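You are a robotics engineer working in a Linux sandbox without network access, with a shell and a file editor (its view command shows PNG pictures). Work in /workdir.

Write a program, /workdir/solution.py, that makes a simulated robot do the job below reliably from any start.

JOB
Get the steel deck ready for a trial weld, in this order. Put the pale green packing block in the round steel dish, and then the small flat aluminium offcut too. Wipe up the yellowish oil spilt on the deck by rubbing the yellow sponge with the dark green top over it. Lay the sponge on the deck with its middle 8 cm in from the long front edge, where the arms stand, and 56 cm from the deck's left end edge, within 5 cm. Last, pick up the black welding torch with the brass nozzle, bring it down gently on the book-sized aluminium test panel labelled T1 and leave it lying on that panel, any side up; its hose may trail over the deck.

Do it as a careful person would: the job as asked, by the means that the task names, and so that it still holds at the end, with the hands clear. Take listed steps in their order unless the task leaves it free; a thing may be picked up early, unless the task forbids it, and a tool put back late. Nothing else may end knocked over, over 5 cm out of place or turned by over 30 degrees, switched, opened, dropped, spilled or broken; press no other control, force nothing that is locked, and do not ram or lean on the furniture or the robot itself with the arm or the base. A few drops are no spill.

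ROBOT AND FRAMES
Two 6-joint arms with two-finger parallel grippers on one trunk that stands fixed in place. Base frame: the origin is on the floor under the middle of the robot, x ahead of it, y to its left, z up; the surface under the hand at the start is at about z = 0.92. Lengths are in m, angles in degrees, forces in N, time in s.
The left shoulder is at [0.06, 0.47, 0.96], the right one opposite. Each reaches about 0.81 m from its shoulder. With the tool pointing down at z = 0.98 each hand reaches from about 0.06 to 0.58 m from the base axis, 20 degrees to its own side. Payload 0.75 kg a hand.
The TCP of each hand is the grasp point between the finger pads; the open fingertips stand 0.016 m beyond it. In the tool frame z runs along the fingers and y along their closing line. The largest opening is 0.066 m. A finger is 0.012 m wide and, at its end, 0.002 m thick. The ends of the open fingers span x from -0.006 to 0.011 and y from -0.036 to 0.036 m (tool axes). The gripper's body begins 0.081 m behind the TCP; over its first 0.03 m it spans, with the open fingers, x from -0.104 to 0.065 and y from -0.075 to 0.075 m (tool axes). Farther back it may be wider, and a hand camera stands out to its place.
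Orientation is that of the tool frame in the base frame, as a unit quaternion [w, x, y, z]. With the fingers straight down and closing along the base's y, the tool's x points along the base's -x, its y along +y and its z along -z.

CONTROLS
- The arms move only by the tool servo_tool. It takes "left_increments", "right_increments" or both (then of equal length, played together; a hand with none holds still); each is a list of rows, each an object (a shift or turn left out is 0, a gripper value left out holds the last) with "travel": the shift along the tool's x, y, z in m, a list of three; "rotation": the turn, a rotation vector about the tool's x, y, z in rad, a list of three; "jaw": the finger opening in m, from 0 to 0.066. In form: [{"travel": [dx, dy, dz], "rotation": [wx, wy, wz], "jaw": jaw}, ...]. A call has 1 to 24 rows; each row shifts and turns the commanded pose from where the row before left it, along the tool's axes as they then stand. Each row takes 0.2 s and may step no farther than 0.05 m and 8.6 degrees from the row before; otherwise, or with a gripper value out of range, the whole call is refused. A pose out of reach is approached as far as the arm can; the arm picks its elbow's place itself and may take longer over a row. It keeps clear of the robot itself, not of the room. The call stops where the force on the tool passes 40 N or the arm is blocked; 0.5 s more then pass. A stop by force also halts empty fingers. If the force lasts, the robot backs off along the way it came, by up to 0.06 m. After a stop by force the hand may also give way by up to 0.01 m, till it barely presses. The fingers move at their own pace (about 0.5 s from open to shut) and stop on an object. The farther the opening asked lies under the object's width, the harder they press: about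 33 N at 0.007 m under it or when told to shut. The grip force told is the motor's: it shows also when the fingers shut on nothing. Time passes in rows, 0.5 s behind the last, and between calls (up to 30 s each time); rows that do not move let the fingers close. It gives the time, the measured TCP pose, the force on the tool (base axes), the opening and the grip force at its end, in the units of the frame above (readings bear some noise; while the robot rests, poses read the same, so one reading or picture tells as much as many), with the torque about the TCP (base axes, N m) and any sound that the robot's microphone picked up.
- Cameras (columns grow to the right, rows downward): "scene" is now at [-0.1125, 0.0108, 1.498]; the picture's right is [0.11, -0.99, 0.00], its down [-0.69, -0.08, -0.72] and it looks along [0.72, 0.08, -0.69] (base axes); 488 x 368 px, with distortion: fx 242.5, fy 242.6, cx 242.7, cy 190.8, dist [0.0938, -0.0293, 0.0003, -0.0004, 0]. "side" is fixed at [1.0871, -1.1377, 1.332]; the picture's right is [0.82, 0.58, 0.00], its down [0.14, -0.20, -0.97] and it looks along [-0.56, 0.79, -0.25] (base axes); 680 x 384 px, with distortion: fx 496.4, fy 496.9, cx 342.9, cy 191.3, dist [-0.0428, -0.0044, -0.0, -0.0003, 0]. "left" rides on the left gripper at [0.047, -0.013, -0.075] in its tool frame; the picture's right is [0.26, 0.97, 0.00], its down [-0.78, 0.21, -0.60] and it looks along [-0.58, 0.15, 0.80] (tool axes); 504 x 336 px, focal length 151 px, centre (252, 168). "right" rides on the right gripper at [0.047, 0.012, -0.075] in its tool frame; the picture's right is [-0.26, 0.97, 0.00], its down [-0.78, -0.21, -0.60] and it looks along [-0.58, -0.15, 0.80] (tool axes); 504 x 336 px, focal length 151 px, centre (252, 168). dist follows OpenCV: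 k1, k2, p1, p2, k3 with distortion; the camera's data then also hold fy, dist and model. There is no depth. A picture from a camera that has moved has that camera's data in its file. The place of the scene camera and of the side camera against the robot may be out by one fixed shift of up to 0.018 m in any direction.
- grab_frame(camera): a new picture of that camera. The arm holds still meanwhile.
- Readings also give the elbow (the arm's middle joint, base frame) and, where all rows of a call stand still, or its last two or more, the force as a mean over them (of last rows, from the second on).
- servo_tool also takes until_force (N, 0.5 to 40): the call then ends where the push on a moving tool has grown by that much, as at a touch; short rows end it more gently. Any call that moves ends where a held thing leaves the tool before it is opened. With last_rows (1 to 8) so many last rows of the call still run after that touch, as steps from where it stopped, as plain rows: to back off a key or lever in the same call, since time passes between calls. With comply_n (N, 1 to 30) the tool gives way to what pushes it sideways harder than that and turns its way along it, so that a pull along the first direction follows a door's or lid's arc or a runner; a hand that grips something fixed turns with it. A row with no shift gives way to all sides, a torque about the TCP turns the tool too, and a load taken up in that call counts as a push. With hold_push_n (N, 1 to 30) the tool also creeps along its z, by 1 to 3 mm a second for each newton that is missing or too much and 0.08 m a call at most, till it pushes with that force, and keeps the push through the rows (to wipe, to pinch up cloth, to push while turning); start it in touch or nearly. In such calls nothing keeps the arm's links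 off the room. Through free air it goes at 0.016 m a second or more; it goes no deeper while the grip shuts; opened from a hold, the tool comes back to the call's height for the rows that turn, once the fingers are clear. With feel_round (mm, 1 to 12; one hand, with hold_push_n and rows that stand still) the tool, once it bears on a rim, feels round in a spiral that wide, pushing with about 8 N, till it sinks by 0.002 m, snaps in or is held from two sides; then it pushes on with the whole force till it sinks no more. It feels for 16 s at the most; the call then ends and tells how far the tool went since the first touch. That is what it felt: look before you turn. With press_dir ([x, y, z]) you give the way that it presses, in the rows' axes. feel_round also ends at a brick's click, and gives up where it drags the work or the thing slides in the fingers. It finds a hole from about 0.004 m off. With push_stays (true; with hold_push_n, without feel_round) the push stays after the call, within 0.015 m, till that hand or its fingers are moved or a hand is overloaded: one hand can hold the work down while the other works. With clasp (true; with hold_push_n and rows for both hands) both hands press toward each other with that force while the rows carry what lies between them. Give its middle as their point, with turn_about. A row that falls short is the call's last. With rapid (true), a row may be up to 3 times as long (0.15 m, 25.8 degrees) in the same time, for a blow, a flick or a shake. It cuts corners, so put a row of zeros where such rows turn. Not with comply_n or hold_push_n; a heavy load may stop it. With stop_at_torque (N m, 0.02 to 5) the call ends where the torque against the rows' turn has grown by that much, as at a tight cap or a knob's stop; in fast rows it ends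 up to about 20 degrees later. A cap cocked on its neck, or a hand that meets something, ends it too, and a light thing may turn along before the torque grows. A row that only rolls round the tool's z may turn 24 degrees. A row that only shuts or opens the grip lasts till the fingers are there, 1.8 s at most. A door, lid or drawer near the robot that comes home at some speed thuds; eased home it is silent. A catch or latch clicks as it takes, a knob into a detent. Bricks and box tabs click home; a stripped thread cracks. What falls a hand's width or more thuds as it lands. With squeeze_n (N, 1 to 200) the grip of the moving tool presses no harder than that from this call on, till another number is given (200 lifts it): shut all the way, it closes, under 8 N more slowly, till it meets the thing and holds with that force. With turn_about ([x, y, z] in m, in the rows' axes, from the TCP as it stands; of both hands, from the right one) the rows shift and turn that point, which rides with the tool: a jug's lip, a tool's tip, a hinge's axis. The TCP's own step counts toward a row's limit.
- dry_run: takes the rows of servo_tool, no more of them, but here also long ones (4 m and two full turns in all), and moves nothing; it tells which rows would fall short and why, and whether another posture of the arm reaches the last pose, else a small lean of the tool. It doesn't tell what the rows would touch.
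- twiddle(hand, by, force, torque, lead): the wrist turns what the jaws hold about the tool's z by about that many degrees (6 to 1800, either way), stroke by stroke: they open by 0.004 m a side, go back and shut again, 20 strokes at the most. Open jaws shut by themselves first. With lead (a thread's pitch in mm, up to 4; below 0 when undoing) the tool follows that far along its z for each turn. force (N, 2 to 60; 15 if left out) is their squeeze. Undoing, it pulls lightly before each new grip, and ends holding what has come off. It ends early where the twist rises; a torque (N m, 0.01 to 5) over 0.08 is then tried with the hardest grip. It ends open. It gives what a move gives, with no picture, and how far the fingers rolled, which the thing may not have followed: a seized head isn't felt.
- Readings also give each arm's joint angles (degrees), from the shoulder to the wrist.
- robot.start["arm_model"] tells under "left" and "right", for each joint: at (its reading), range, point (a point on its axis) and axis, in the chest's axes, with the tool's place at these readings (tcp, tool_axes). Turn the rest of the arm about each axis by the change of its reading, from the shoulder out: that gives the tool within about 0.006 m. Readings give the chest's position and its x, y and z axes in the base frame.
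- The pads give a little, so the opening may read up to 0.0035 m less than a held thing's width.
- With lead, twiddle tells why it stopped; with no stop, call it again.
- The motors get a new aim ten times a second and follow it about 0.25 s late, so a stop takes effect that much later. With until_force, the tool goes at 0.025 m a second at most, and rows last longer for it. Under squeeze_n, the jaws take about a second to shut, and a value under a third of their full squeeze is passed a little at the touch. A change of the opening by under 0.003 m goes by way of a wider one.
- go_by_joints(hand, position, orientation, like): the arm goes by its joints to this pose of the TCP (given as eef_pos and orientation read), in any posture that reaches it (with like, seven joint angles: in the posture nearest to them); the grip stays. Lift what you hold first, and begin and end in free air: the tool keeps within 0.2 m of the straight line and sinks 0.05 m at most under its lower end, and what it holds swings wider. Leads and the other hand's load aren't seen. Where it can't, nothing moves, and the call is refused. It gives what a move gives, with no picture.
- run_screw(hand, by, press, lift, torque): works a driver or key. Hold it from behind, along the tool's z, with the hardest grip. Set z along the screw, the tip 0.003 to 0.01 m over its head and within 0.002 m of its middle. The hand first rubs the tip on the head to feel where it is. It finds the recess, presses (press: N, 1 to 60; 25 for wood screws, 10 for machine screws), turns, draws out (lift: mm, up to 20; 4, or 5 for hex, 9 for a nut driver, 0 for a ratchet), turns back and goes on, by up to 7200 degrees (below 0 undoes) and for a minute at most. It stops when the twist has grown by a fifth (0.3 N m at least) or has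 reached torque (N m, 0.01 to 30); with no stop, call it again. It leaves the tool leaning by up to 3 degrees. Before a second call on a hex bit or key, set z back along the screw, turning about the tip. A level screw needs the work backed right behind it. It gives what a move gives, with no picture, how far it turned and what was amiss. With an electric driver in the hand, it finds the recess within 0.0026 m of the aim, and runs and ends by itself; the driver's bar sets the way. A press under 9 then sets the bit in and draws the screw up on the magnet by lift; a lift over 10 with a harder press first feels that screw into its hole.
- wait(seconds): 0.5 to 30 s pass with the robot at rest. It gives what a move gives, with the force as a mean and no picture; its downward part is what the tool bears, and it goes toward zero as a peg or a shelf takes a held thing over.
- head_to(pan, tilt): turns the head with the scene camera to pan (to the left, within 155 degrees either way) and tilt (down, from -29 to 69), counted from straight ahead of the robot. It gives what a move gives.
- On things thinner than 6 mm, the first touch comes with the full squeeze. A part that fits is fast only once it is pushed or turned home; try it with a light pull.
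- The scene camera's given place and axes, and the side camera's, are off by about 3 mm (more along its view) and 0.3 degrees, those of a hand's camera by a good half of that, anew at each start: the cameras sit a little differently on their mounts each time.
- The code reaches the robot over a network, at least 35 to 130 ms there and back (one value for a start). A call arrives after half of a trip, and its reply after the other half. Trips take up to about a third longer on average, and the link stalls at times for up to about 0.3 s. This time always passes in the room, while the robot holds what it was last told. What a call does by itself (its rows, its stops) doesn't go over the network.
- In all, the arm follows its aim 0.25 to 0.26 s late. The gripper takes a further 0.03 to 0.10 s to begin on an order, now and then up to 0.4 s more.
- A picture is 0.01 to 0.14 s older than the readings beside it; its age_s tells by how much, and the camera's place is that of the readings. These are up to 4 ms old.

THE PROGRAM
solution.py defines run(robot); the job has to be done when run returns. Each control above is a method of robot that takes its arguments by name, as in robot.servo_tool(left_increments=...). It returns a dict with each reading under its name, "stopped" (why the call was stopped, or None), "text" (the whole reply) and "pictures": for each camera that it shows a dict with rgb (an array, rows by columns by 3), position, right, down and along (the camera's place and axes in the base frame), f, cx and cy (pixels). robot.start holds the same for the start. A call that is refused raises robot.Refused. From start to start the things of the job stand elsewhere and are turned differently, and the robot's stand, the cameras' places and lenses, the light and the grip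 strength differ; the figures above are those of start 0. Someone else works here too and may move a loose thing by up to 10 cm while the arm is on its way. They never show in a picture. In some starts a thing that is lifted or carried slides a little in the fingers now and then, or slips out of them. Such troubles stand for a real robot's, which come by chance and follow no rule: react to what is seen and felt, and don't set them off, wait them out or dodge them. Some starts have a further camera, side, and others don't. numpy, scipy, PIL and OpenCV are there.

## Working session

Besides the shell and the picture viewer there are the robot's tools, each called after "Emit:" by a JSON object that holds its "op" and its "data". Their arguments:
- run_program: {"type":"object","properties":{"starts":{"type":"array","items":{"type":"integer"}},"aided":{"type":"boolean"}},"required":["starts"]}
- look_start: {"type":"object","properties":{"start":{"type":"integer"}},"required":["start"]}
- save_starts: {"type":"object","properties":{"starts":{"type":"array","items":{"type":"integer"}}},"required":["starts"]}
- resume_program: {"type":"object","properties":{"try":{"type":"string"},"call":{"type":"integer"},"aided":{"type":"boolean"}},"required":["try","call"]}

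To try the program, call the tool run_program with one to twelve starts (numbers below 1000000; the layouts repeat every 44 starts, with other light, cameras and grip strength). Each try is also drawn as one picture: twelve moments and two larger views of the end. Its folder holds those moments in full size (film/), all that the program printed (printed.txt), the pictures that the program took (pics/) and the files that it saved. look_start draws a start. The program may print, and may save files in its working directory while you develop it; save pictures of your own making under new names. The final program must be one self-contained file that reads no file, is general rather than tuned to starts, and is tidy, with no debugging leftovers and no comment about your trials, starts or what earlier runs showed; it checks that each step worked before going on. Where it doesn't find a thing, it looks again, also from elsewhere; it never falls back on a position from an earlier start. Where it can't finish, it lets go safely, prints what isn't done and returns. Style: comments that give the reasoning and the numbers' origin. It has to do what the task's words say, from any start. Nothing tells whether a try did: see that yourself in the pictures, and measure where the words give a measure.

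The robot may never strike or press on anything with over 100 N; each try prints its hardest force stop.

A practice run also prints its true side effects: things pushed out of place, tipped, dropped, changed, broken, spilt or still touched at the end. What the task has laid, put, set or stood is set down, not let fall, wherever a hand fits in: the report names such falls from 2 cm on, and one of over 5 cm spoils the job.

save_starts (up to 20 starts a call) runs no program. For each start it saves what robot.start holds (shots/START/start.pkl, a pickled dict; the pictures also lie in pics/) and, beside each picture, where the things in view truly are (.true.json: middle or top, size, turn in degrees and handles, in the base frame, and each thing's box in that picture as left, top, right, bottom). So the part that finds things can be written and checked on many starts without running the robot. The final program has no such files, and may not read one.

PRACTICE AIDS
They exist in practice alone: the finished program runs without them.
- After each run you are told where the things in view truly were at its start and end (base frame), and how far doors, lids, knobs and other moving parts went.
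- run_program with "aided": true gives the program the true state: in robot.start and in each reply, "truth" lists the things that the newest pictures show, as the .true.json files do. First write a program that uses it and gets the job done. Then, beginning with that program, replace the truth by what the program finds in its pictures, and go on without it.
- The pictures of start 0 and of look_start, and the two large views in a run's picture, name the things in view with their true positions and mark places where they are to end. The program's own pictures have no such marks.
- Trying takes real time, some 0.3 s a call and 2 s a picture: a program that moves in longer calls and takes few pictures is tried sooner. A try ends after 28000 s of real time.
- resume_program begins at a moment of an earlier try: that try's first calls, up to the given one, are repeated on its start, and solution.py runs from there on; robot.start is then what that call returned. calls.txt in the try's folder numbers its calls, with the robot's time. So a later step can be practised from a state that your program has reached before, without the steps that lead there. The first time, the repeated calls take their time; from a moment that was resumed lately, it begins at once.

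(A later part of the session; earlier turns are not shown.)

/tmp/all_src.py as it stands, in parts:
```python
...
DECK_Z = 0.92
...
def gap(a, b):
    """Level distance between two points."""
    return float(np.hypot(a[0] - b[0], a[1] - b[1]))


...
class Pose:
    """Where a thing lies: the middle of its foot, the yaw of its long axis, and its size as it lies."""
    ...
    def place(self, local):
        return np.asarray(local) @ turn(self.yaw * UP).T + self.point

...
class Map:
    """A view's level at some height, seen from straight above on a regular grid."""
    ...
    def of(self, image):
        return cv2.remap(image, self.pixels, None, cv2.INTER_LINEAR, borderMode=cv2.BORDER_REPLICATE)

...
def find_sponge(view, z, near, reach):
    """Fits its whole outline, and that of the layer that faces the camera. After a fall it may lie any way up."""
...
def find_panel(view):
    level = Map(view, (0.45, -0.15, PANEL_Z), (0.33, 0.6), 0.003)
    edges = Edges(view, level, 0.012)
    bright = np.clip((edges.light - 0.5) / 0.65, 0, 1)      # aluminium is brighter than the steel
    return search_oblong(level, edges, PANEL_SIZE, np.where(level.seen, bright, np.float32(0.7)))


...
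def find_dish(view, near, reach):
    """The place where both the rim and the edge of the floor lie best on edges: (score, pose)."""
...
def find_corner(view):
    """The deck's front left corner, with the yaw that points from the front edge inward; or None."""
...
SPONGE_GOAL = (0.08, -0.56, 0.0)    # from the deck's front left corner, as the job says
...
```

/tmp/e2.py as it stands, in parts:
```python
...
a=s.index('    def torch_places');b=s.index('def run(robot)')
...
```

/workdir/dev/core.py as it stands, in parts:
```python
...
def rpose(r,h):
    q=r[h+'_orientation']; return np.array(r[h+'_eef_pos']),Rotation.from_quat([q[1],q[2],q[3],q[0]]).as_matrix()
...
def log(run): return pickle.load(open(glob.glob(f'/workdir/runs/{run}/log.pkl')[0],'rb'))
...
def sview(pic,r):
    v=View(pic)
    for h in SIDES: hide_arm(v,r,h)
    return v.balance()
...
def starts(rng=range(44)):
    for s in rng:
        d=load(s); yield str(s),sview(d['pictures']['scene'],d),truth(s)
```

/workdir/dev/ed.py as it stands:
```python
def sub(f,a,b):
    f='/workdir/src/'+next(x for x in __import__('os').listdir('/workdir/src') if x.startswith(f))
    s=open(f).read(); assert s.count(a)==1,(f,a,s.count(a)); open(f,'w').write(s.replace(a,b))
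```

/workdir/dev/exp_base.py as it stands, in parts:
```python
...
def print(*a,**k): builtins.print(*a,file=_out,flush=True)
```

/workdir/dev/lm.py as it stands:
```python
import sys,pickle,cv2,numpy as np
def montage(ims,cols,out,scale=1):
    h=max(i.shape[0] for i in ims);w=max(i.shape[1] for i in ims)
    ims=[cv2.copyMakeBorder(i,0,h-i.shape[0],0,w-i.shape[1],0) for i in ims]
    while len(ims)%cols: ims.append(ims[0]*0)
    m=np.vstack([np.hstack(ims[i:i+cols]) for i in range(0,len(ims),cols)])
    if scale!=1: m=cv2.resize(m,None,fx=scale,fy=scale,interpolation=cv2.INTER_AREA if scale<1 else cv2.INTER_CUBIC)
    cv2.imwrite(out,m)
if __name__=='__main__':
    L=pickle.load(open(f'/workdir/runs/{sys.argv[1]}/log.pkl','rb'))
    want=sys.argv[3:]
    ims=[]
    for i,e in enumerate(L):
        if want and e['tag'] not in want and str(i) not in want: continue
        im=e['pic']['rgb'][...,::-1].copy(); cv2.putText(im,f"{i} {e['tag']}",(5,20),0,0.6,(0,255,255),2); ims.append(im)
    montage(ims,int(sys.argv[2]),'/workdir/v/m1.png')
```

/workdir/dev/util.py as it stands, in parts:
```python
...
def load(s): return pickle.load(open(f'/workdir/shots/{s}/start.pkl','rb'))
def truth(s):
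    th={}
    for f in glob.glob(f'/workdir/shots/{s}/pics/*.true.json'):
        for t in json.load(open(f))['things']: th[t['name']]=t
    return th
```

View /workdir/v/m1.png

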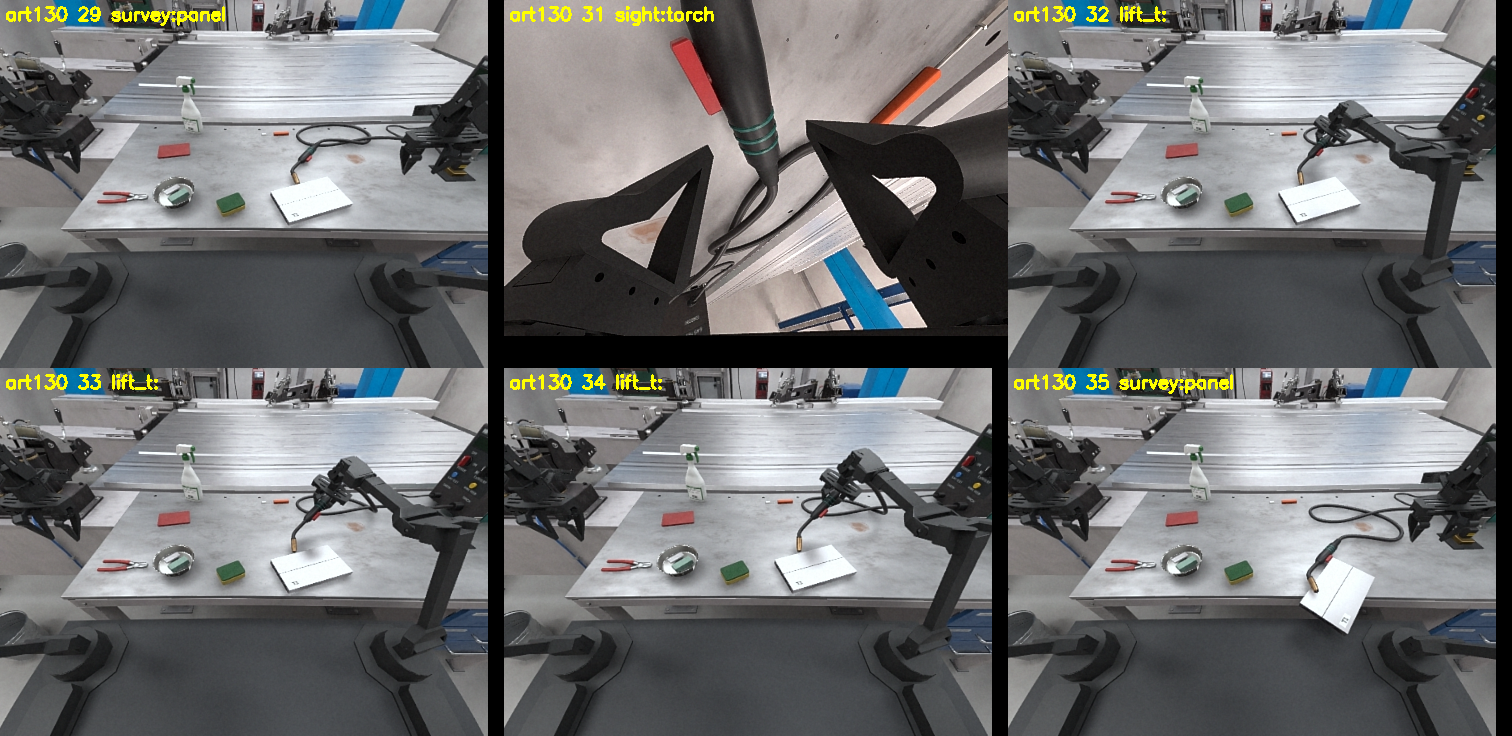

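```bash
cd /workdir/dev && cat > t41.py <<'E'
from core import *
for f in sorted(glob.glob('/workdir/runs/017*/log.pkl')):
    L=pickle.load(open(f,'rb'));run=f.split('/')[-2]
    for i,e in enumerate(L):
        if not e['tag'].startswith('lift'): continue
        t={x['name']:x for x in e['seen']}
        p,R=rpose(e['r'],'right')
        g=lambda n:np.array(t[n]['centre']) if n in t else None
        n=g('gas nozzle');tr=g('torch trigger')
        print(run,i,'tcp',p,'g',e['r']['right_grasp_force'],'nozzle',n,'droop',None if n is None else round(np.degrees(np.arctan2(p[2]-n[2],gap(p,n)))),'trig',None if tr is None else (tr-p)@R)
print({k:v for k,v in t['welding torch'].items()}); print(t.get('torch trigger'));print(t.get('gas nozzle'))
E
python3 t41.py; grep -h "take G(torch\|< lift_torch" ../runs/017*/out.txt | paste - - | head -30
```

```text
017_start104 77 tcp [ 0.613 -0.303  0.994] g 32.5 nozzle [ 0.417 -0.2    0.987] droop 2 trig [ 0.059 -0.021 -0.019]
017_start105 30 tcp [ 0.603 -0.469  1.001] g 26.9 nozzle [ 0.423 -0.347  1.001] droop 0 trig [ 0.054 -0.018 -0.018]
017_start111 35 tcp [ 0.603 -0.431  0.994] g 24.0 nozzle [ 0.43  -0.316  0.935] droop 16 trig [ 0.052 -0.027  0.001]
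017_start111 36 tcp [ 0.572 -0.434  1.064] g 23.4 nozzle [ 0.425 -0.32   0.952] droop 31 trig [ 0.051 -0.025  0.017]
017_start111 37 tcp [ 0.554 -0.435  1.094] g 23.9 nozzle [ 0.41  -0.327  0.973] droop 34 trig [ 0.05  -0.025  0.019]
017_start115 24 tcp [ 0.604 -0.475  0.999] g 32.5 nozzle [ 0.421 -0.355  0.978] droop 6 trig [ 0.057 -0.024 -0.009]
017_start115 25 tcp [ 0.597 -0.476  1.016] g 33.3 nozzle [ 0.414 -0.355  0.994] droop 6 trig [ 0.057 -0.024 -0.009]
017_start130 32 tcp [ 0.614 -0.333  1.003] g 23.2 nozzle [ 0.444 -0.214  0.94 ] droop 17 trig [ 0.055 -0.018 -0.001]
017_start130 33 tcp [ 0.592 -0.339  1.046] g 23.1 nozzle [ 0.443 -0.217  0.947] droop 27 trig [ 0.056 -0.018  0.01 ]
017_start130 34 tcp [ 0.578 -0.342  1.073] g 22.8 nozzle [ 0.443 -0.221  0.953] droop 34 trig [ 0.055 -0.018  0.015]
017_start130 38 tcp [ 0.417 -0.321  0.999] g 23.0 nozzle [ 0.244 -0.214  1.021] droop -6 trig [ 0.043 -0.021 -0.009]
017_start131 37 tcp [ 0.603 -0.43   0.999] g 31.9 nozzle [ 0.419 -0.319  0.966] droop 9 trig [ 0.056 -0.024 -0.006]
017_start131 38 tcp [ 0.59  -0.432  1.028] g 32.1 nozzle [ 0.406 -0.32   0.994] droop 9 trig [ 0.056 -0.025 -0.005]
017_start88 30 tcp [ 0.618 -0.337  0.994] g 33.0 nozzle [ 0.432 -0.22   0.989] droop 1 trig [ 0.055 -0.021 -0.02 ]
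017_start90 35 tcp [ 0.624 -0.468  0.999] g 32.7 nozzle [ 0.44  -0.346  0.973] droop 7 trig [ 0.059 -0.025 -0.014]
017_start90 36 tcp [ 0.612 -0.468  1.017] g 33.0 nozzle [ 0.427 -0.346  0.994] droop 6 trig [ 0.059 -0.025 -0.014]
017_start91 38 tcp [ 0.621 -0.467  0.994] g 27.8 nozzle [ 0.439 -0.344  0.977] droop 4 trig [ 0.056 -0.023 -0.014]
017_start91 39 tcp [ 0.612 -0.468  1.018] g 27.8 nozzle [ 0.431 -0.344  1.   ] droop 5 trig [ 0.056 -0.023 -0.014]
017_start91 43 tcp [ 0.45  -0.377  0.996] g 28.0 nozzle [ 0.24  -0.38   0.998] droop -1 trig [ 0.047 -0.023  0.003]
017_start91 62 tcp [ 0.45  -0.375  0.996] g 27.9 nozzle [ 0.24  -0.378  0.999] droop -1 trig [ 0.047 -0.024  0.003]
017_start96 38 tcp [ 0.588 -0.254  1.004] g 25.2 nozzle [ 0.403 -0.152  0.949] droop 14 trig [ 0.056 -0.022  0.   ]
017_start96 39 tcp [ 0.567 -0.264  1.046] g 25.4 nozzle [ 0.381 -0.161  0.992] droop 14 trig [ 0.057 -0.022  0.001]
017_start98 47 tcp [ 0.598 -0.423  0.999] g 31.8 nozzle [ 0.418 -0.298  0.995] droop 1 trig [ 0.052 -0.027 -0.018]
{'name': 'welding torch', 'centre': [0.52, -0.387, 1.004], 'size': [0.203, 0.038, 0.276], 'yaw': -87.0, 'tilt': 76, 'foot_top_z': [0.918, 1.09], 'handles': [[0.586, -0.412, 0.997]]}
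{'name': 'torch trigger', 'centre': [0.542, -0.398, 1.003], 'moves': 'slides', 'axis': [0.69, 0.6, -0.42], 'now': -0.0, 'shut_open': [0.0, 0.005]}
{'name': 'gas nozzle', 'centre': [0.418, -0.298, 0.995], 'size': [0.022, 0.022, 0.056], 'yaw': -89.0, 'tilt': 77, 'foot_top_z': [0.975, 1.015]}
< take G(torch right p15 r20 o21)	< lift_torch (0.052,0.035)
< take G(torch right p15 r10 o21)	< lift_torch (0.0,0.035)
< take G(torch right p15 r10 o21)	< lift_torch (0.733,0.124)
< take G(torch right p15 r10 o21)	< lift_torch (0.122,0.05)
< take G(torch right p15 r20 o21)	< lift_torch (0.454,0.105)
< take G(torch right p0 r0 o21)	< lift_torch (-0.157,0.035)
< take G(torch right p15 r10 o21)	< lift_torch (0.175,0.061)
< take G(torch right p15 r20 o21)	< lift_torch (0.035,0.035)
< take G(torch right p15 r15 o21)	< lift_torch (0.087,0.05)
< take G(torch right p15 r15 o21)	< lift_torch (0.122,0.05)
< take G(torch right p0 r0 o21)	< lift_torch (-0.052,0.035)
< take G(torch right p0 r0 o21)	< lift_torch (-0.035,0.035)
< take G(torch right p15 r20 o21)	< lift_torch (0.279,0.082)
< take G(torch right p15 r10 o21)	< lift_torch (0.035,0.035)
```

```bash
cd /workdir/dev && cat > t42.py <<'E'
from core import *
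ims=[]
for run in ('017_start104','017_start88','017_start96','017_start130','017_start105','017_start131'):
    e=log(run)[0];v=sview(e['pic'],e['r'])
    m=Map(v,(0.35,0.35,DECK_Z),(0.25,0.55),0.002)
    im=np.clip(m.of(v.rgb)[...,::-1],0,255).astype(np.uint8)
    im[~m.seen]//=2;im[~m.seen,2]+=60
    ims.append(im[::-1,::-1].copy())
montage(ims,2,'/workdir/v/a.png')
E
python3 t42.py
```

```text
(no output)
```

View /workdir/v/a.png

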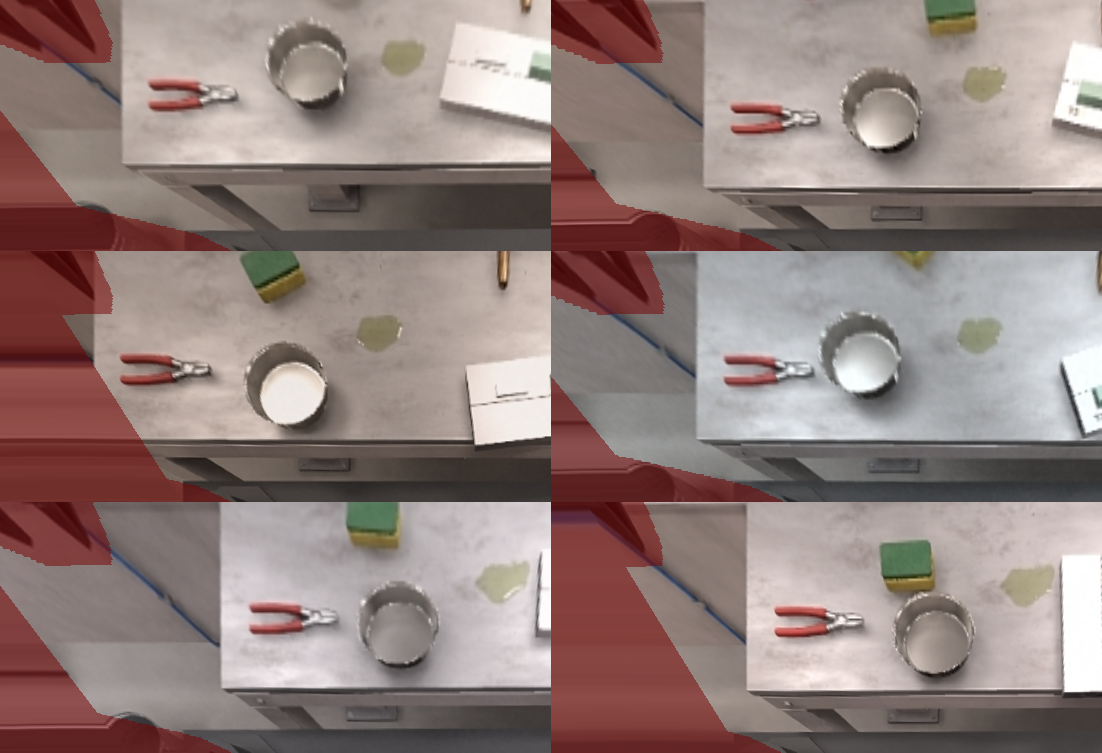

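```bash
cd /workdir && PYTHONPATH=/workdir/dev python3 - <<'E'
from ed import sub
sub('p4','''    _, front, points, flat, seen, yaw = best

    # The left edge is a line square to the front edge, just where that one ends.
    top = slice(front + 4, front + 70)
    step = np.abs(flat[top, 4:] - flat[top, :-4]) * (seen[top, 4:] & seen[top, :-4])
    line = np.minimum(step, 0.25).mean(0)
    lip = np.clip(flat[front + 2] - flat[front - 2], 0, 0.15)
    ends = np.array([lip[max(i - 25, 0):i + 1].mean() - lip[i + 3:i + 28].mean() for i in range(len(line))])
    score = line * np.maximum(ends, 0) * (y[0, 2:-2] > 0.2)
    return Pose(points[front, score.argmax() + 2], yaw) if score.max() > 0.002 else None
''','''    _, front, points, flat, seen, yaw = best

    # The left edge is a step down to the darker floor that runs square to the front edge.
    # It must show over three quarters of 0.27 m, which nothing that lies on the deck does.
    top = slice(front + 4, front + 94)
    step = (flat[top, :-6] - flat[top, 6:]) * (seen[top, :-6] & seen[top, 6:])
    score = np.percentile(step, 25, axis=0) * (y[0, 3:-3] > 0.2)
    SC.append(np.sort(score)[[-1,-10]])
    return Pose(points[front, score.argmax() + 3], yaw) if score.max() > 0.06 else None
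''')
sub('p4','np.arange(0.1, 0.5, 0.003)','np.arange(0.1, 0.6, 0.003)')
E
cd dev; cat > t43.py <<'E'
from core import *
import core
SC=[];core.SC=SC
def gen():
    for n,v,t in starts(): yield n,v,t
    for f in sorted(glob.glob('/workdir/runs/01[4-7]*/log.pkl')):
        L=[e for e in pickle.load(open(f,'rb')) if e['cam']=='scene' and e['tag'].startswith('surv')]
        for e in L[:1]+L[-1:]: yield f.split('/')[-2],sview(e['pic'],e['r']),e['truth']
E=[]
for n,v,t in gen():
    t=t if isinstance(t,dict) else {x['name']:x for x in t}
    D=t['steel deck top'];D=np.array(D.get('top',D.get('centre')))
    SC.clear();c=find_corner(v)
    if c is None: print(n,'NONE',D[:2],SC);continue
    d=(c.place(SPONGE_GOAL)-D-(-0.28,0.19,0))[:2]*1000;E.append(np.r_[d,SC[0],np.degrees(c.yaw)])
    if np.abs(d).max()>22 or SC[0][1]>.04 or SC[0][0]<.1: print(n,d.round(),SC,np.degrees(c.yaw).round(1))
print(len(E));print(np.percentile(E,[0,5,50,95,100],axis=0))
E
python3 t43.py
```

```text
Traceback (most recent call last):
  File "/workdir/dev/t43.py", line 12, in <module>
    D=t['steel deck top'];D=np.array(D.get('top',D.get('centre')))
      ~^^^^^^^^^^^^^^^^^^
KeyError: 'steel deck top'
```

```bash
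cd /workdir/dev && sed -i "s/    D=t\['steel deck top'\];/    if 'steel deck top' not in t: print(n,list(t)[:3]); continue\n    D=t['steel deck top'];/" t43.py && python3 t43.py 2>&1 | tail -30; cat util.py | head -30
```

```text
017_start96 ['packing block', 'steel parts dish', 'aluminium offcut']
017_start96 ['packing block', 'steel parts dish', 'aluminium offcut']
017_start98 ['packing block', 'steel parts dish', 'aluminium offcut']
017_start98 ['packing block', 'steel parts dish', 'aluminium offcut']
0
Traceback (most recent call last):
  File "/workdir/dev/t43.py", line 18, in <module>
    print(len(E));print(np.percentile(E,[0,5,50,95,100],axis=0))
                        ~~~~~~~~~~~~~^^^^^^^^^^^^^^^^^^^^^^^^^^
IndexError: index -1 is out of bounds for axis 0 with size 0
import pickle,json,cv2,numpy as np,glob
from scipy.spatial.transform import Rotation as Rot
def camR(p): return np.array([p['right'],p['down'],p['along']],float)
def proj(p,X,R=None,t=None):
    R=camR(p) if R is None else R; t=np.array(p['position']) if t is None else t
    c=(np.atleast_2d(X)-t)@R.T
    x=c[:,0]/c[:,2];y=c[:,1]/c[:,2]
    if p.get('dist') is not None:
        k1,k2,p1,p2,k3=p['dist'];r2=x*x+y*y;g=1+k1*r2+k2*r2*r2+k3*r2**3
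        x,y=x*g+2*p1*x*y+p2*(r2+2*x*x),y*g+p1*(r2+2*y*y)+2*p2*x*y
    return np.c_[p['f']*x+p['cx'],p.get('fy',p['f'])*y+p['cy']]
def ortho(p,z,xr,yr,res=0.001,R=None,t=None):
    xs=np.arange(xr[1],xr[0],-res);ys=np.arange(yr[1],yr[0],-res)
    X,Y=np.meshgrid(xs,ys,indexing='ij')
    uv=proj(p,np.c_[X.ravel(),Y.ravel(),np.full(X.size,z)],R,t).astype(np.float32)
    return cv2.remap(p['rgb'],uv[:,0].reshape(X.shape),uv[:,1].reshape(X.shape),cv2.INTER_CUBIC)
def boxpts(t):
    s=np.array(t['size'])/2;a=np.radians(t['yaw']);c,n=np.cos(a),np.sin(a)
    P=np.array([[i,j,k] for i in(-1,1) for j in(-1,1) for k in(-1,1)])*s
    return P@np.array([[c,n,0],[-n,c,0],[0,0,1]])+t['centre']
def load(s): return pickle.load(open(f'/workdir/shots/{s}/start.pkl','rb'))
def truth(s):
    th={}
    for f in glob.glob(f'/workdir/shots/{s}/pics/*.true.json'):
        for t in json.load(open(f))['things']: th[t['name']]=t
    return th
```

```bash
cd /workdir/dev && python3 - <<'E'
from util import *
t=truth(0);print(list(t)); print([v for k,v in t.items() if 'deck' in k]); 
print(set(tuple((v.get('yaw'),) ) for s in range(44) for k,v in truth(s).items() if 'deck' in k))
E
```

```text
['packing block', 'steel parts dish', 'aluminium offcut', 'sponge', 'steel deck', 'welding torch', 'aluminium test panel', 'gas nozzle', 'pliers']
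[{'name': 'steel deck', 'top': [0.57, -0.15, 0.92], 'size': [1.4, 0.64], 'yaw': -90.0}]
{(-90.0,)}
```

```bash
cd /workdir/dev && sed -i "s/'steel deck top'/'steel deck'/g" t43.py && python3 t43.py 2>&1 | tail -40
```

```text
8 NONE [ 0.57 -0.05] [array([0.009, 0.   ], dtype=float32)]
9 NONE [ 0.57 -0.05] [array([0.056, 0.006], dtype=float32)]
11 NONE [ 0.57 -0.15] [array([0., 0.], dtype=float32)]
12 NONE [ 0.62 -0.2 ] [array([0., 0.], dtype=float32)]
13 NONE [ 0.62 -0.1 ] [array([0., 0.], dtype=float32)]
15 NONE [ 0.57 -0.15] [array([0., 0.], dtype=float32)]
16 NONE [ 0.62 -0.1 ] [array([0., 0.], dtype=float32)]
19 NONE [ 0.57 -0.2 ] [array([0., 0.], dtype=float32)]
20 NONE [ 0.57 -0.25] [array([0., 0.], dtype=float32)]
21 NONE [ 0.57 -0.15] [array([0., 0.], dtype=float32)]
26 NONE [ 0.57 -0.15] [array([0., 0.], dtype=float32)]
27 [22.  2.] [array([0.519, 0.   ], dtype=float32)] 0.0
28 NONE [ 0.57 -0.15] [array([0., 0.], dtype=float32)]
31 NONE [ 0.57 -0.2 ] [array([0., 0.], dtype=float32)]
32 NONE [ 0.57 -0.25] [array([0., 0.], dtype=float32)]
33 NONE [ 0.57 -0.15] [array([0., 0.], dtype=float32)]
34 NONE [ 0.57 -0.15] [array([0., 0.], dtype=float32)]
35 NONE [ 0.57 -0.15] [array([0., 0.], dtype=float32)]
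37 NONE [ 0.62 -0.1 ] [array([0., 0.], dtype=float32)]
38 NONE [ 0.57 -0.15] [array([0., 0.], dtype=float32)]
39 NONE [ 0.62 -0.25] [array([0., 0.], dtype=float32)]
40 NONE [ 0.57 -0.25] [array([0., 0.], dtype=float32)]
41 NONE [ 0.57 -0.15] [array([0., 0.], dtype=float32)]
42 NONE [ 0.57 -0.15] [array([0., 0.], dtype=float32)]
014_start60 [22.  9.] [array([0.388, 0.   ], dtype=float32)] 0.5
014_start60 [22.  6.] [array([0.383, 0.001], dtype=float32)] 0.5
014_start67 [13. 27.] [array([0.458, 0.   ], dtype=float32)] 0.0
015_start60 [22.  9.] [array([0.39 , 0.002], dtype=float32)] 0.5
015_start60 [23.  9.] [array([0.392, 0.013], dtype=float32)] 0.0
016_start4 [22.  5.] [array([0.513, 0.   ], dtype=float32)] 0.0
016_start4 [22.  5.] [array([0.513, 0.   ], dtype=float32)] 0.0
016_start9 [17. -2.] [array([0.249, 0.042], dtype=float32)] -0.5
017_start96 NONE [ 0.57 -0.05] [array([0.005, 0.   ], dtype=float32)]
017_start96 NONE [ 0.57 -0.05] [array([0.004, 0.   ], dtype=float32)]
82
[[  7.    -10.      0.195   0.     -0.5  ]
 [ 10.     -6.336   0.251   0.     -0.5  ]
 [ 16.      5.      0.487   0.      0.   ]
 [ 22.     14.8     0.528   0.005   0.5  ]
 [ 23.     27.      0.557   0.042   1.   ]]
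```

```bash
cd /workdir/dev && cat > t44.py <<'E'
from core import *
import core
core.SC=[]
E=[]
for f in sorted(glob.glob('/workdir/runs/01[47]*/log.pkl')):
    e=pickle.load(open(f,'rb'))[0];v=sview(e['pic'],e['r']);t=e['truth']
    D=np.array(t['steel deck']['top']);c=find_corner(v)
    if c is None: continue
    d=(c.place(SPONGE_GOAL)-D-(-0.28,0.19,0))[:2]
    s,p=find_dish(v,(0.5,0),0.75);dd=(p.point-t['steel parts dish']['centre'])[:2]
    s,p=find_panel(v);dp=(p.point-t['aluminium test panel']['centre'])[:2]
    s,p,_=find_sponge(v,DECK_Z,(0.5,0),.75);ds=(p.point-t['sponge']['centre'])[:2]
    E.append(np.r_[d,dd,dp,ds]*1000)
E=np.array(E);print(E.mean(0),E.std(0));print((E[:,:2]-E[:,2:4]).mean(0),(E[:,:2]-E[:,2:4]).std(0),(E[:,:2]-E[:,6:8]).mean(0),(E[:,:2]-E[:,6:8]).std(0))
e=log('017_start131')[0];v=sview(e['pic'],e['r'])
m=Map(v,(0.22,0.0,DECK_Z),(0.06,0.2),0.002);print(np.c_[m.points[:,0,0],np.median(m.of(v.light),axis=1)][12:45].T.round(3)); print(E[[i for i,f in enumerate(sorted(glob.glob('/workdir/runs/01[47]*/log.pkl'))) if '131' in f]])
E
python3 t44.py
```

```text
[15.113  3.217  3.739 -0.261  8.217 -5.87  12.511  2.05 ] [3.661 6.638 4.088 4.484 4.764 5.59  5.226 5.488]
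[11.374  3.478] [1.998 3.474] [2.602 1.167] [3.322 3.635]
[[0.184 0.186 0.188 0.19  0.192 0.194 0.196 0.198 0.2   0.202 0.204 0.206 0.208 0.21  0.212 0.214 0.216 0.218 0.22  0.222 0.224 0.226 0.228 0.23  0.232 0.234 0.236 0.238 0.24  0.242 0.244 0.246
  0.248]
 [0.395 0.409 0.484 0.575 0.585 0.584 0.588 0.592 0.594 0.592 0.586 0.582 0.574 0.563 0.721 0.754 0.529 0.383 0.34  0.365 0.572 0.838 1.164 1.045 1.003 1.001 1.007 1.015 1.02  1.023 1.021 1.02
  1.015]]
[[16.     6.     3.     5.     8.     0.     7.869  8.841]]
```

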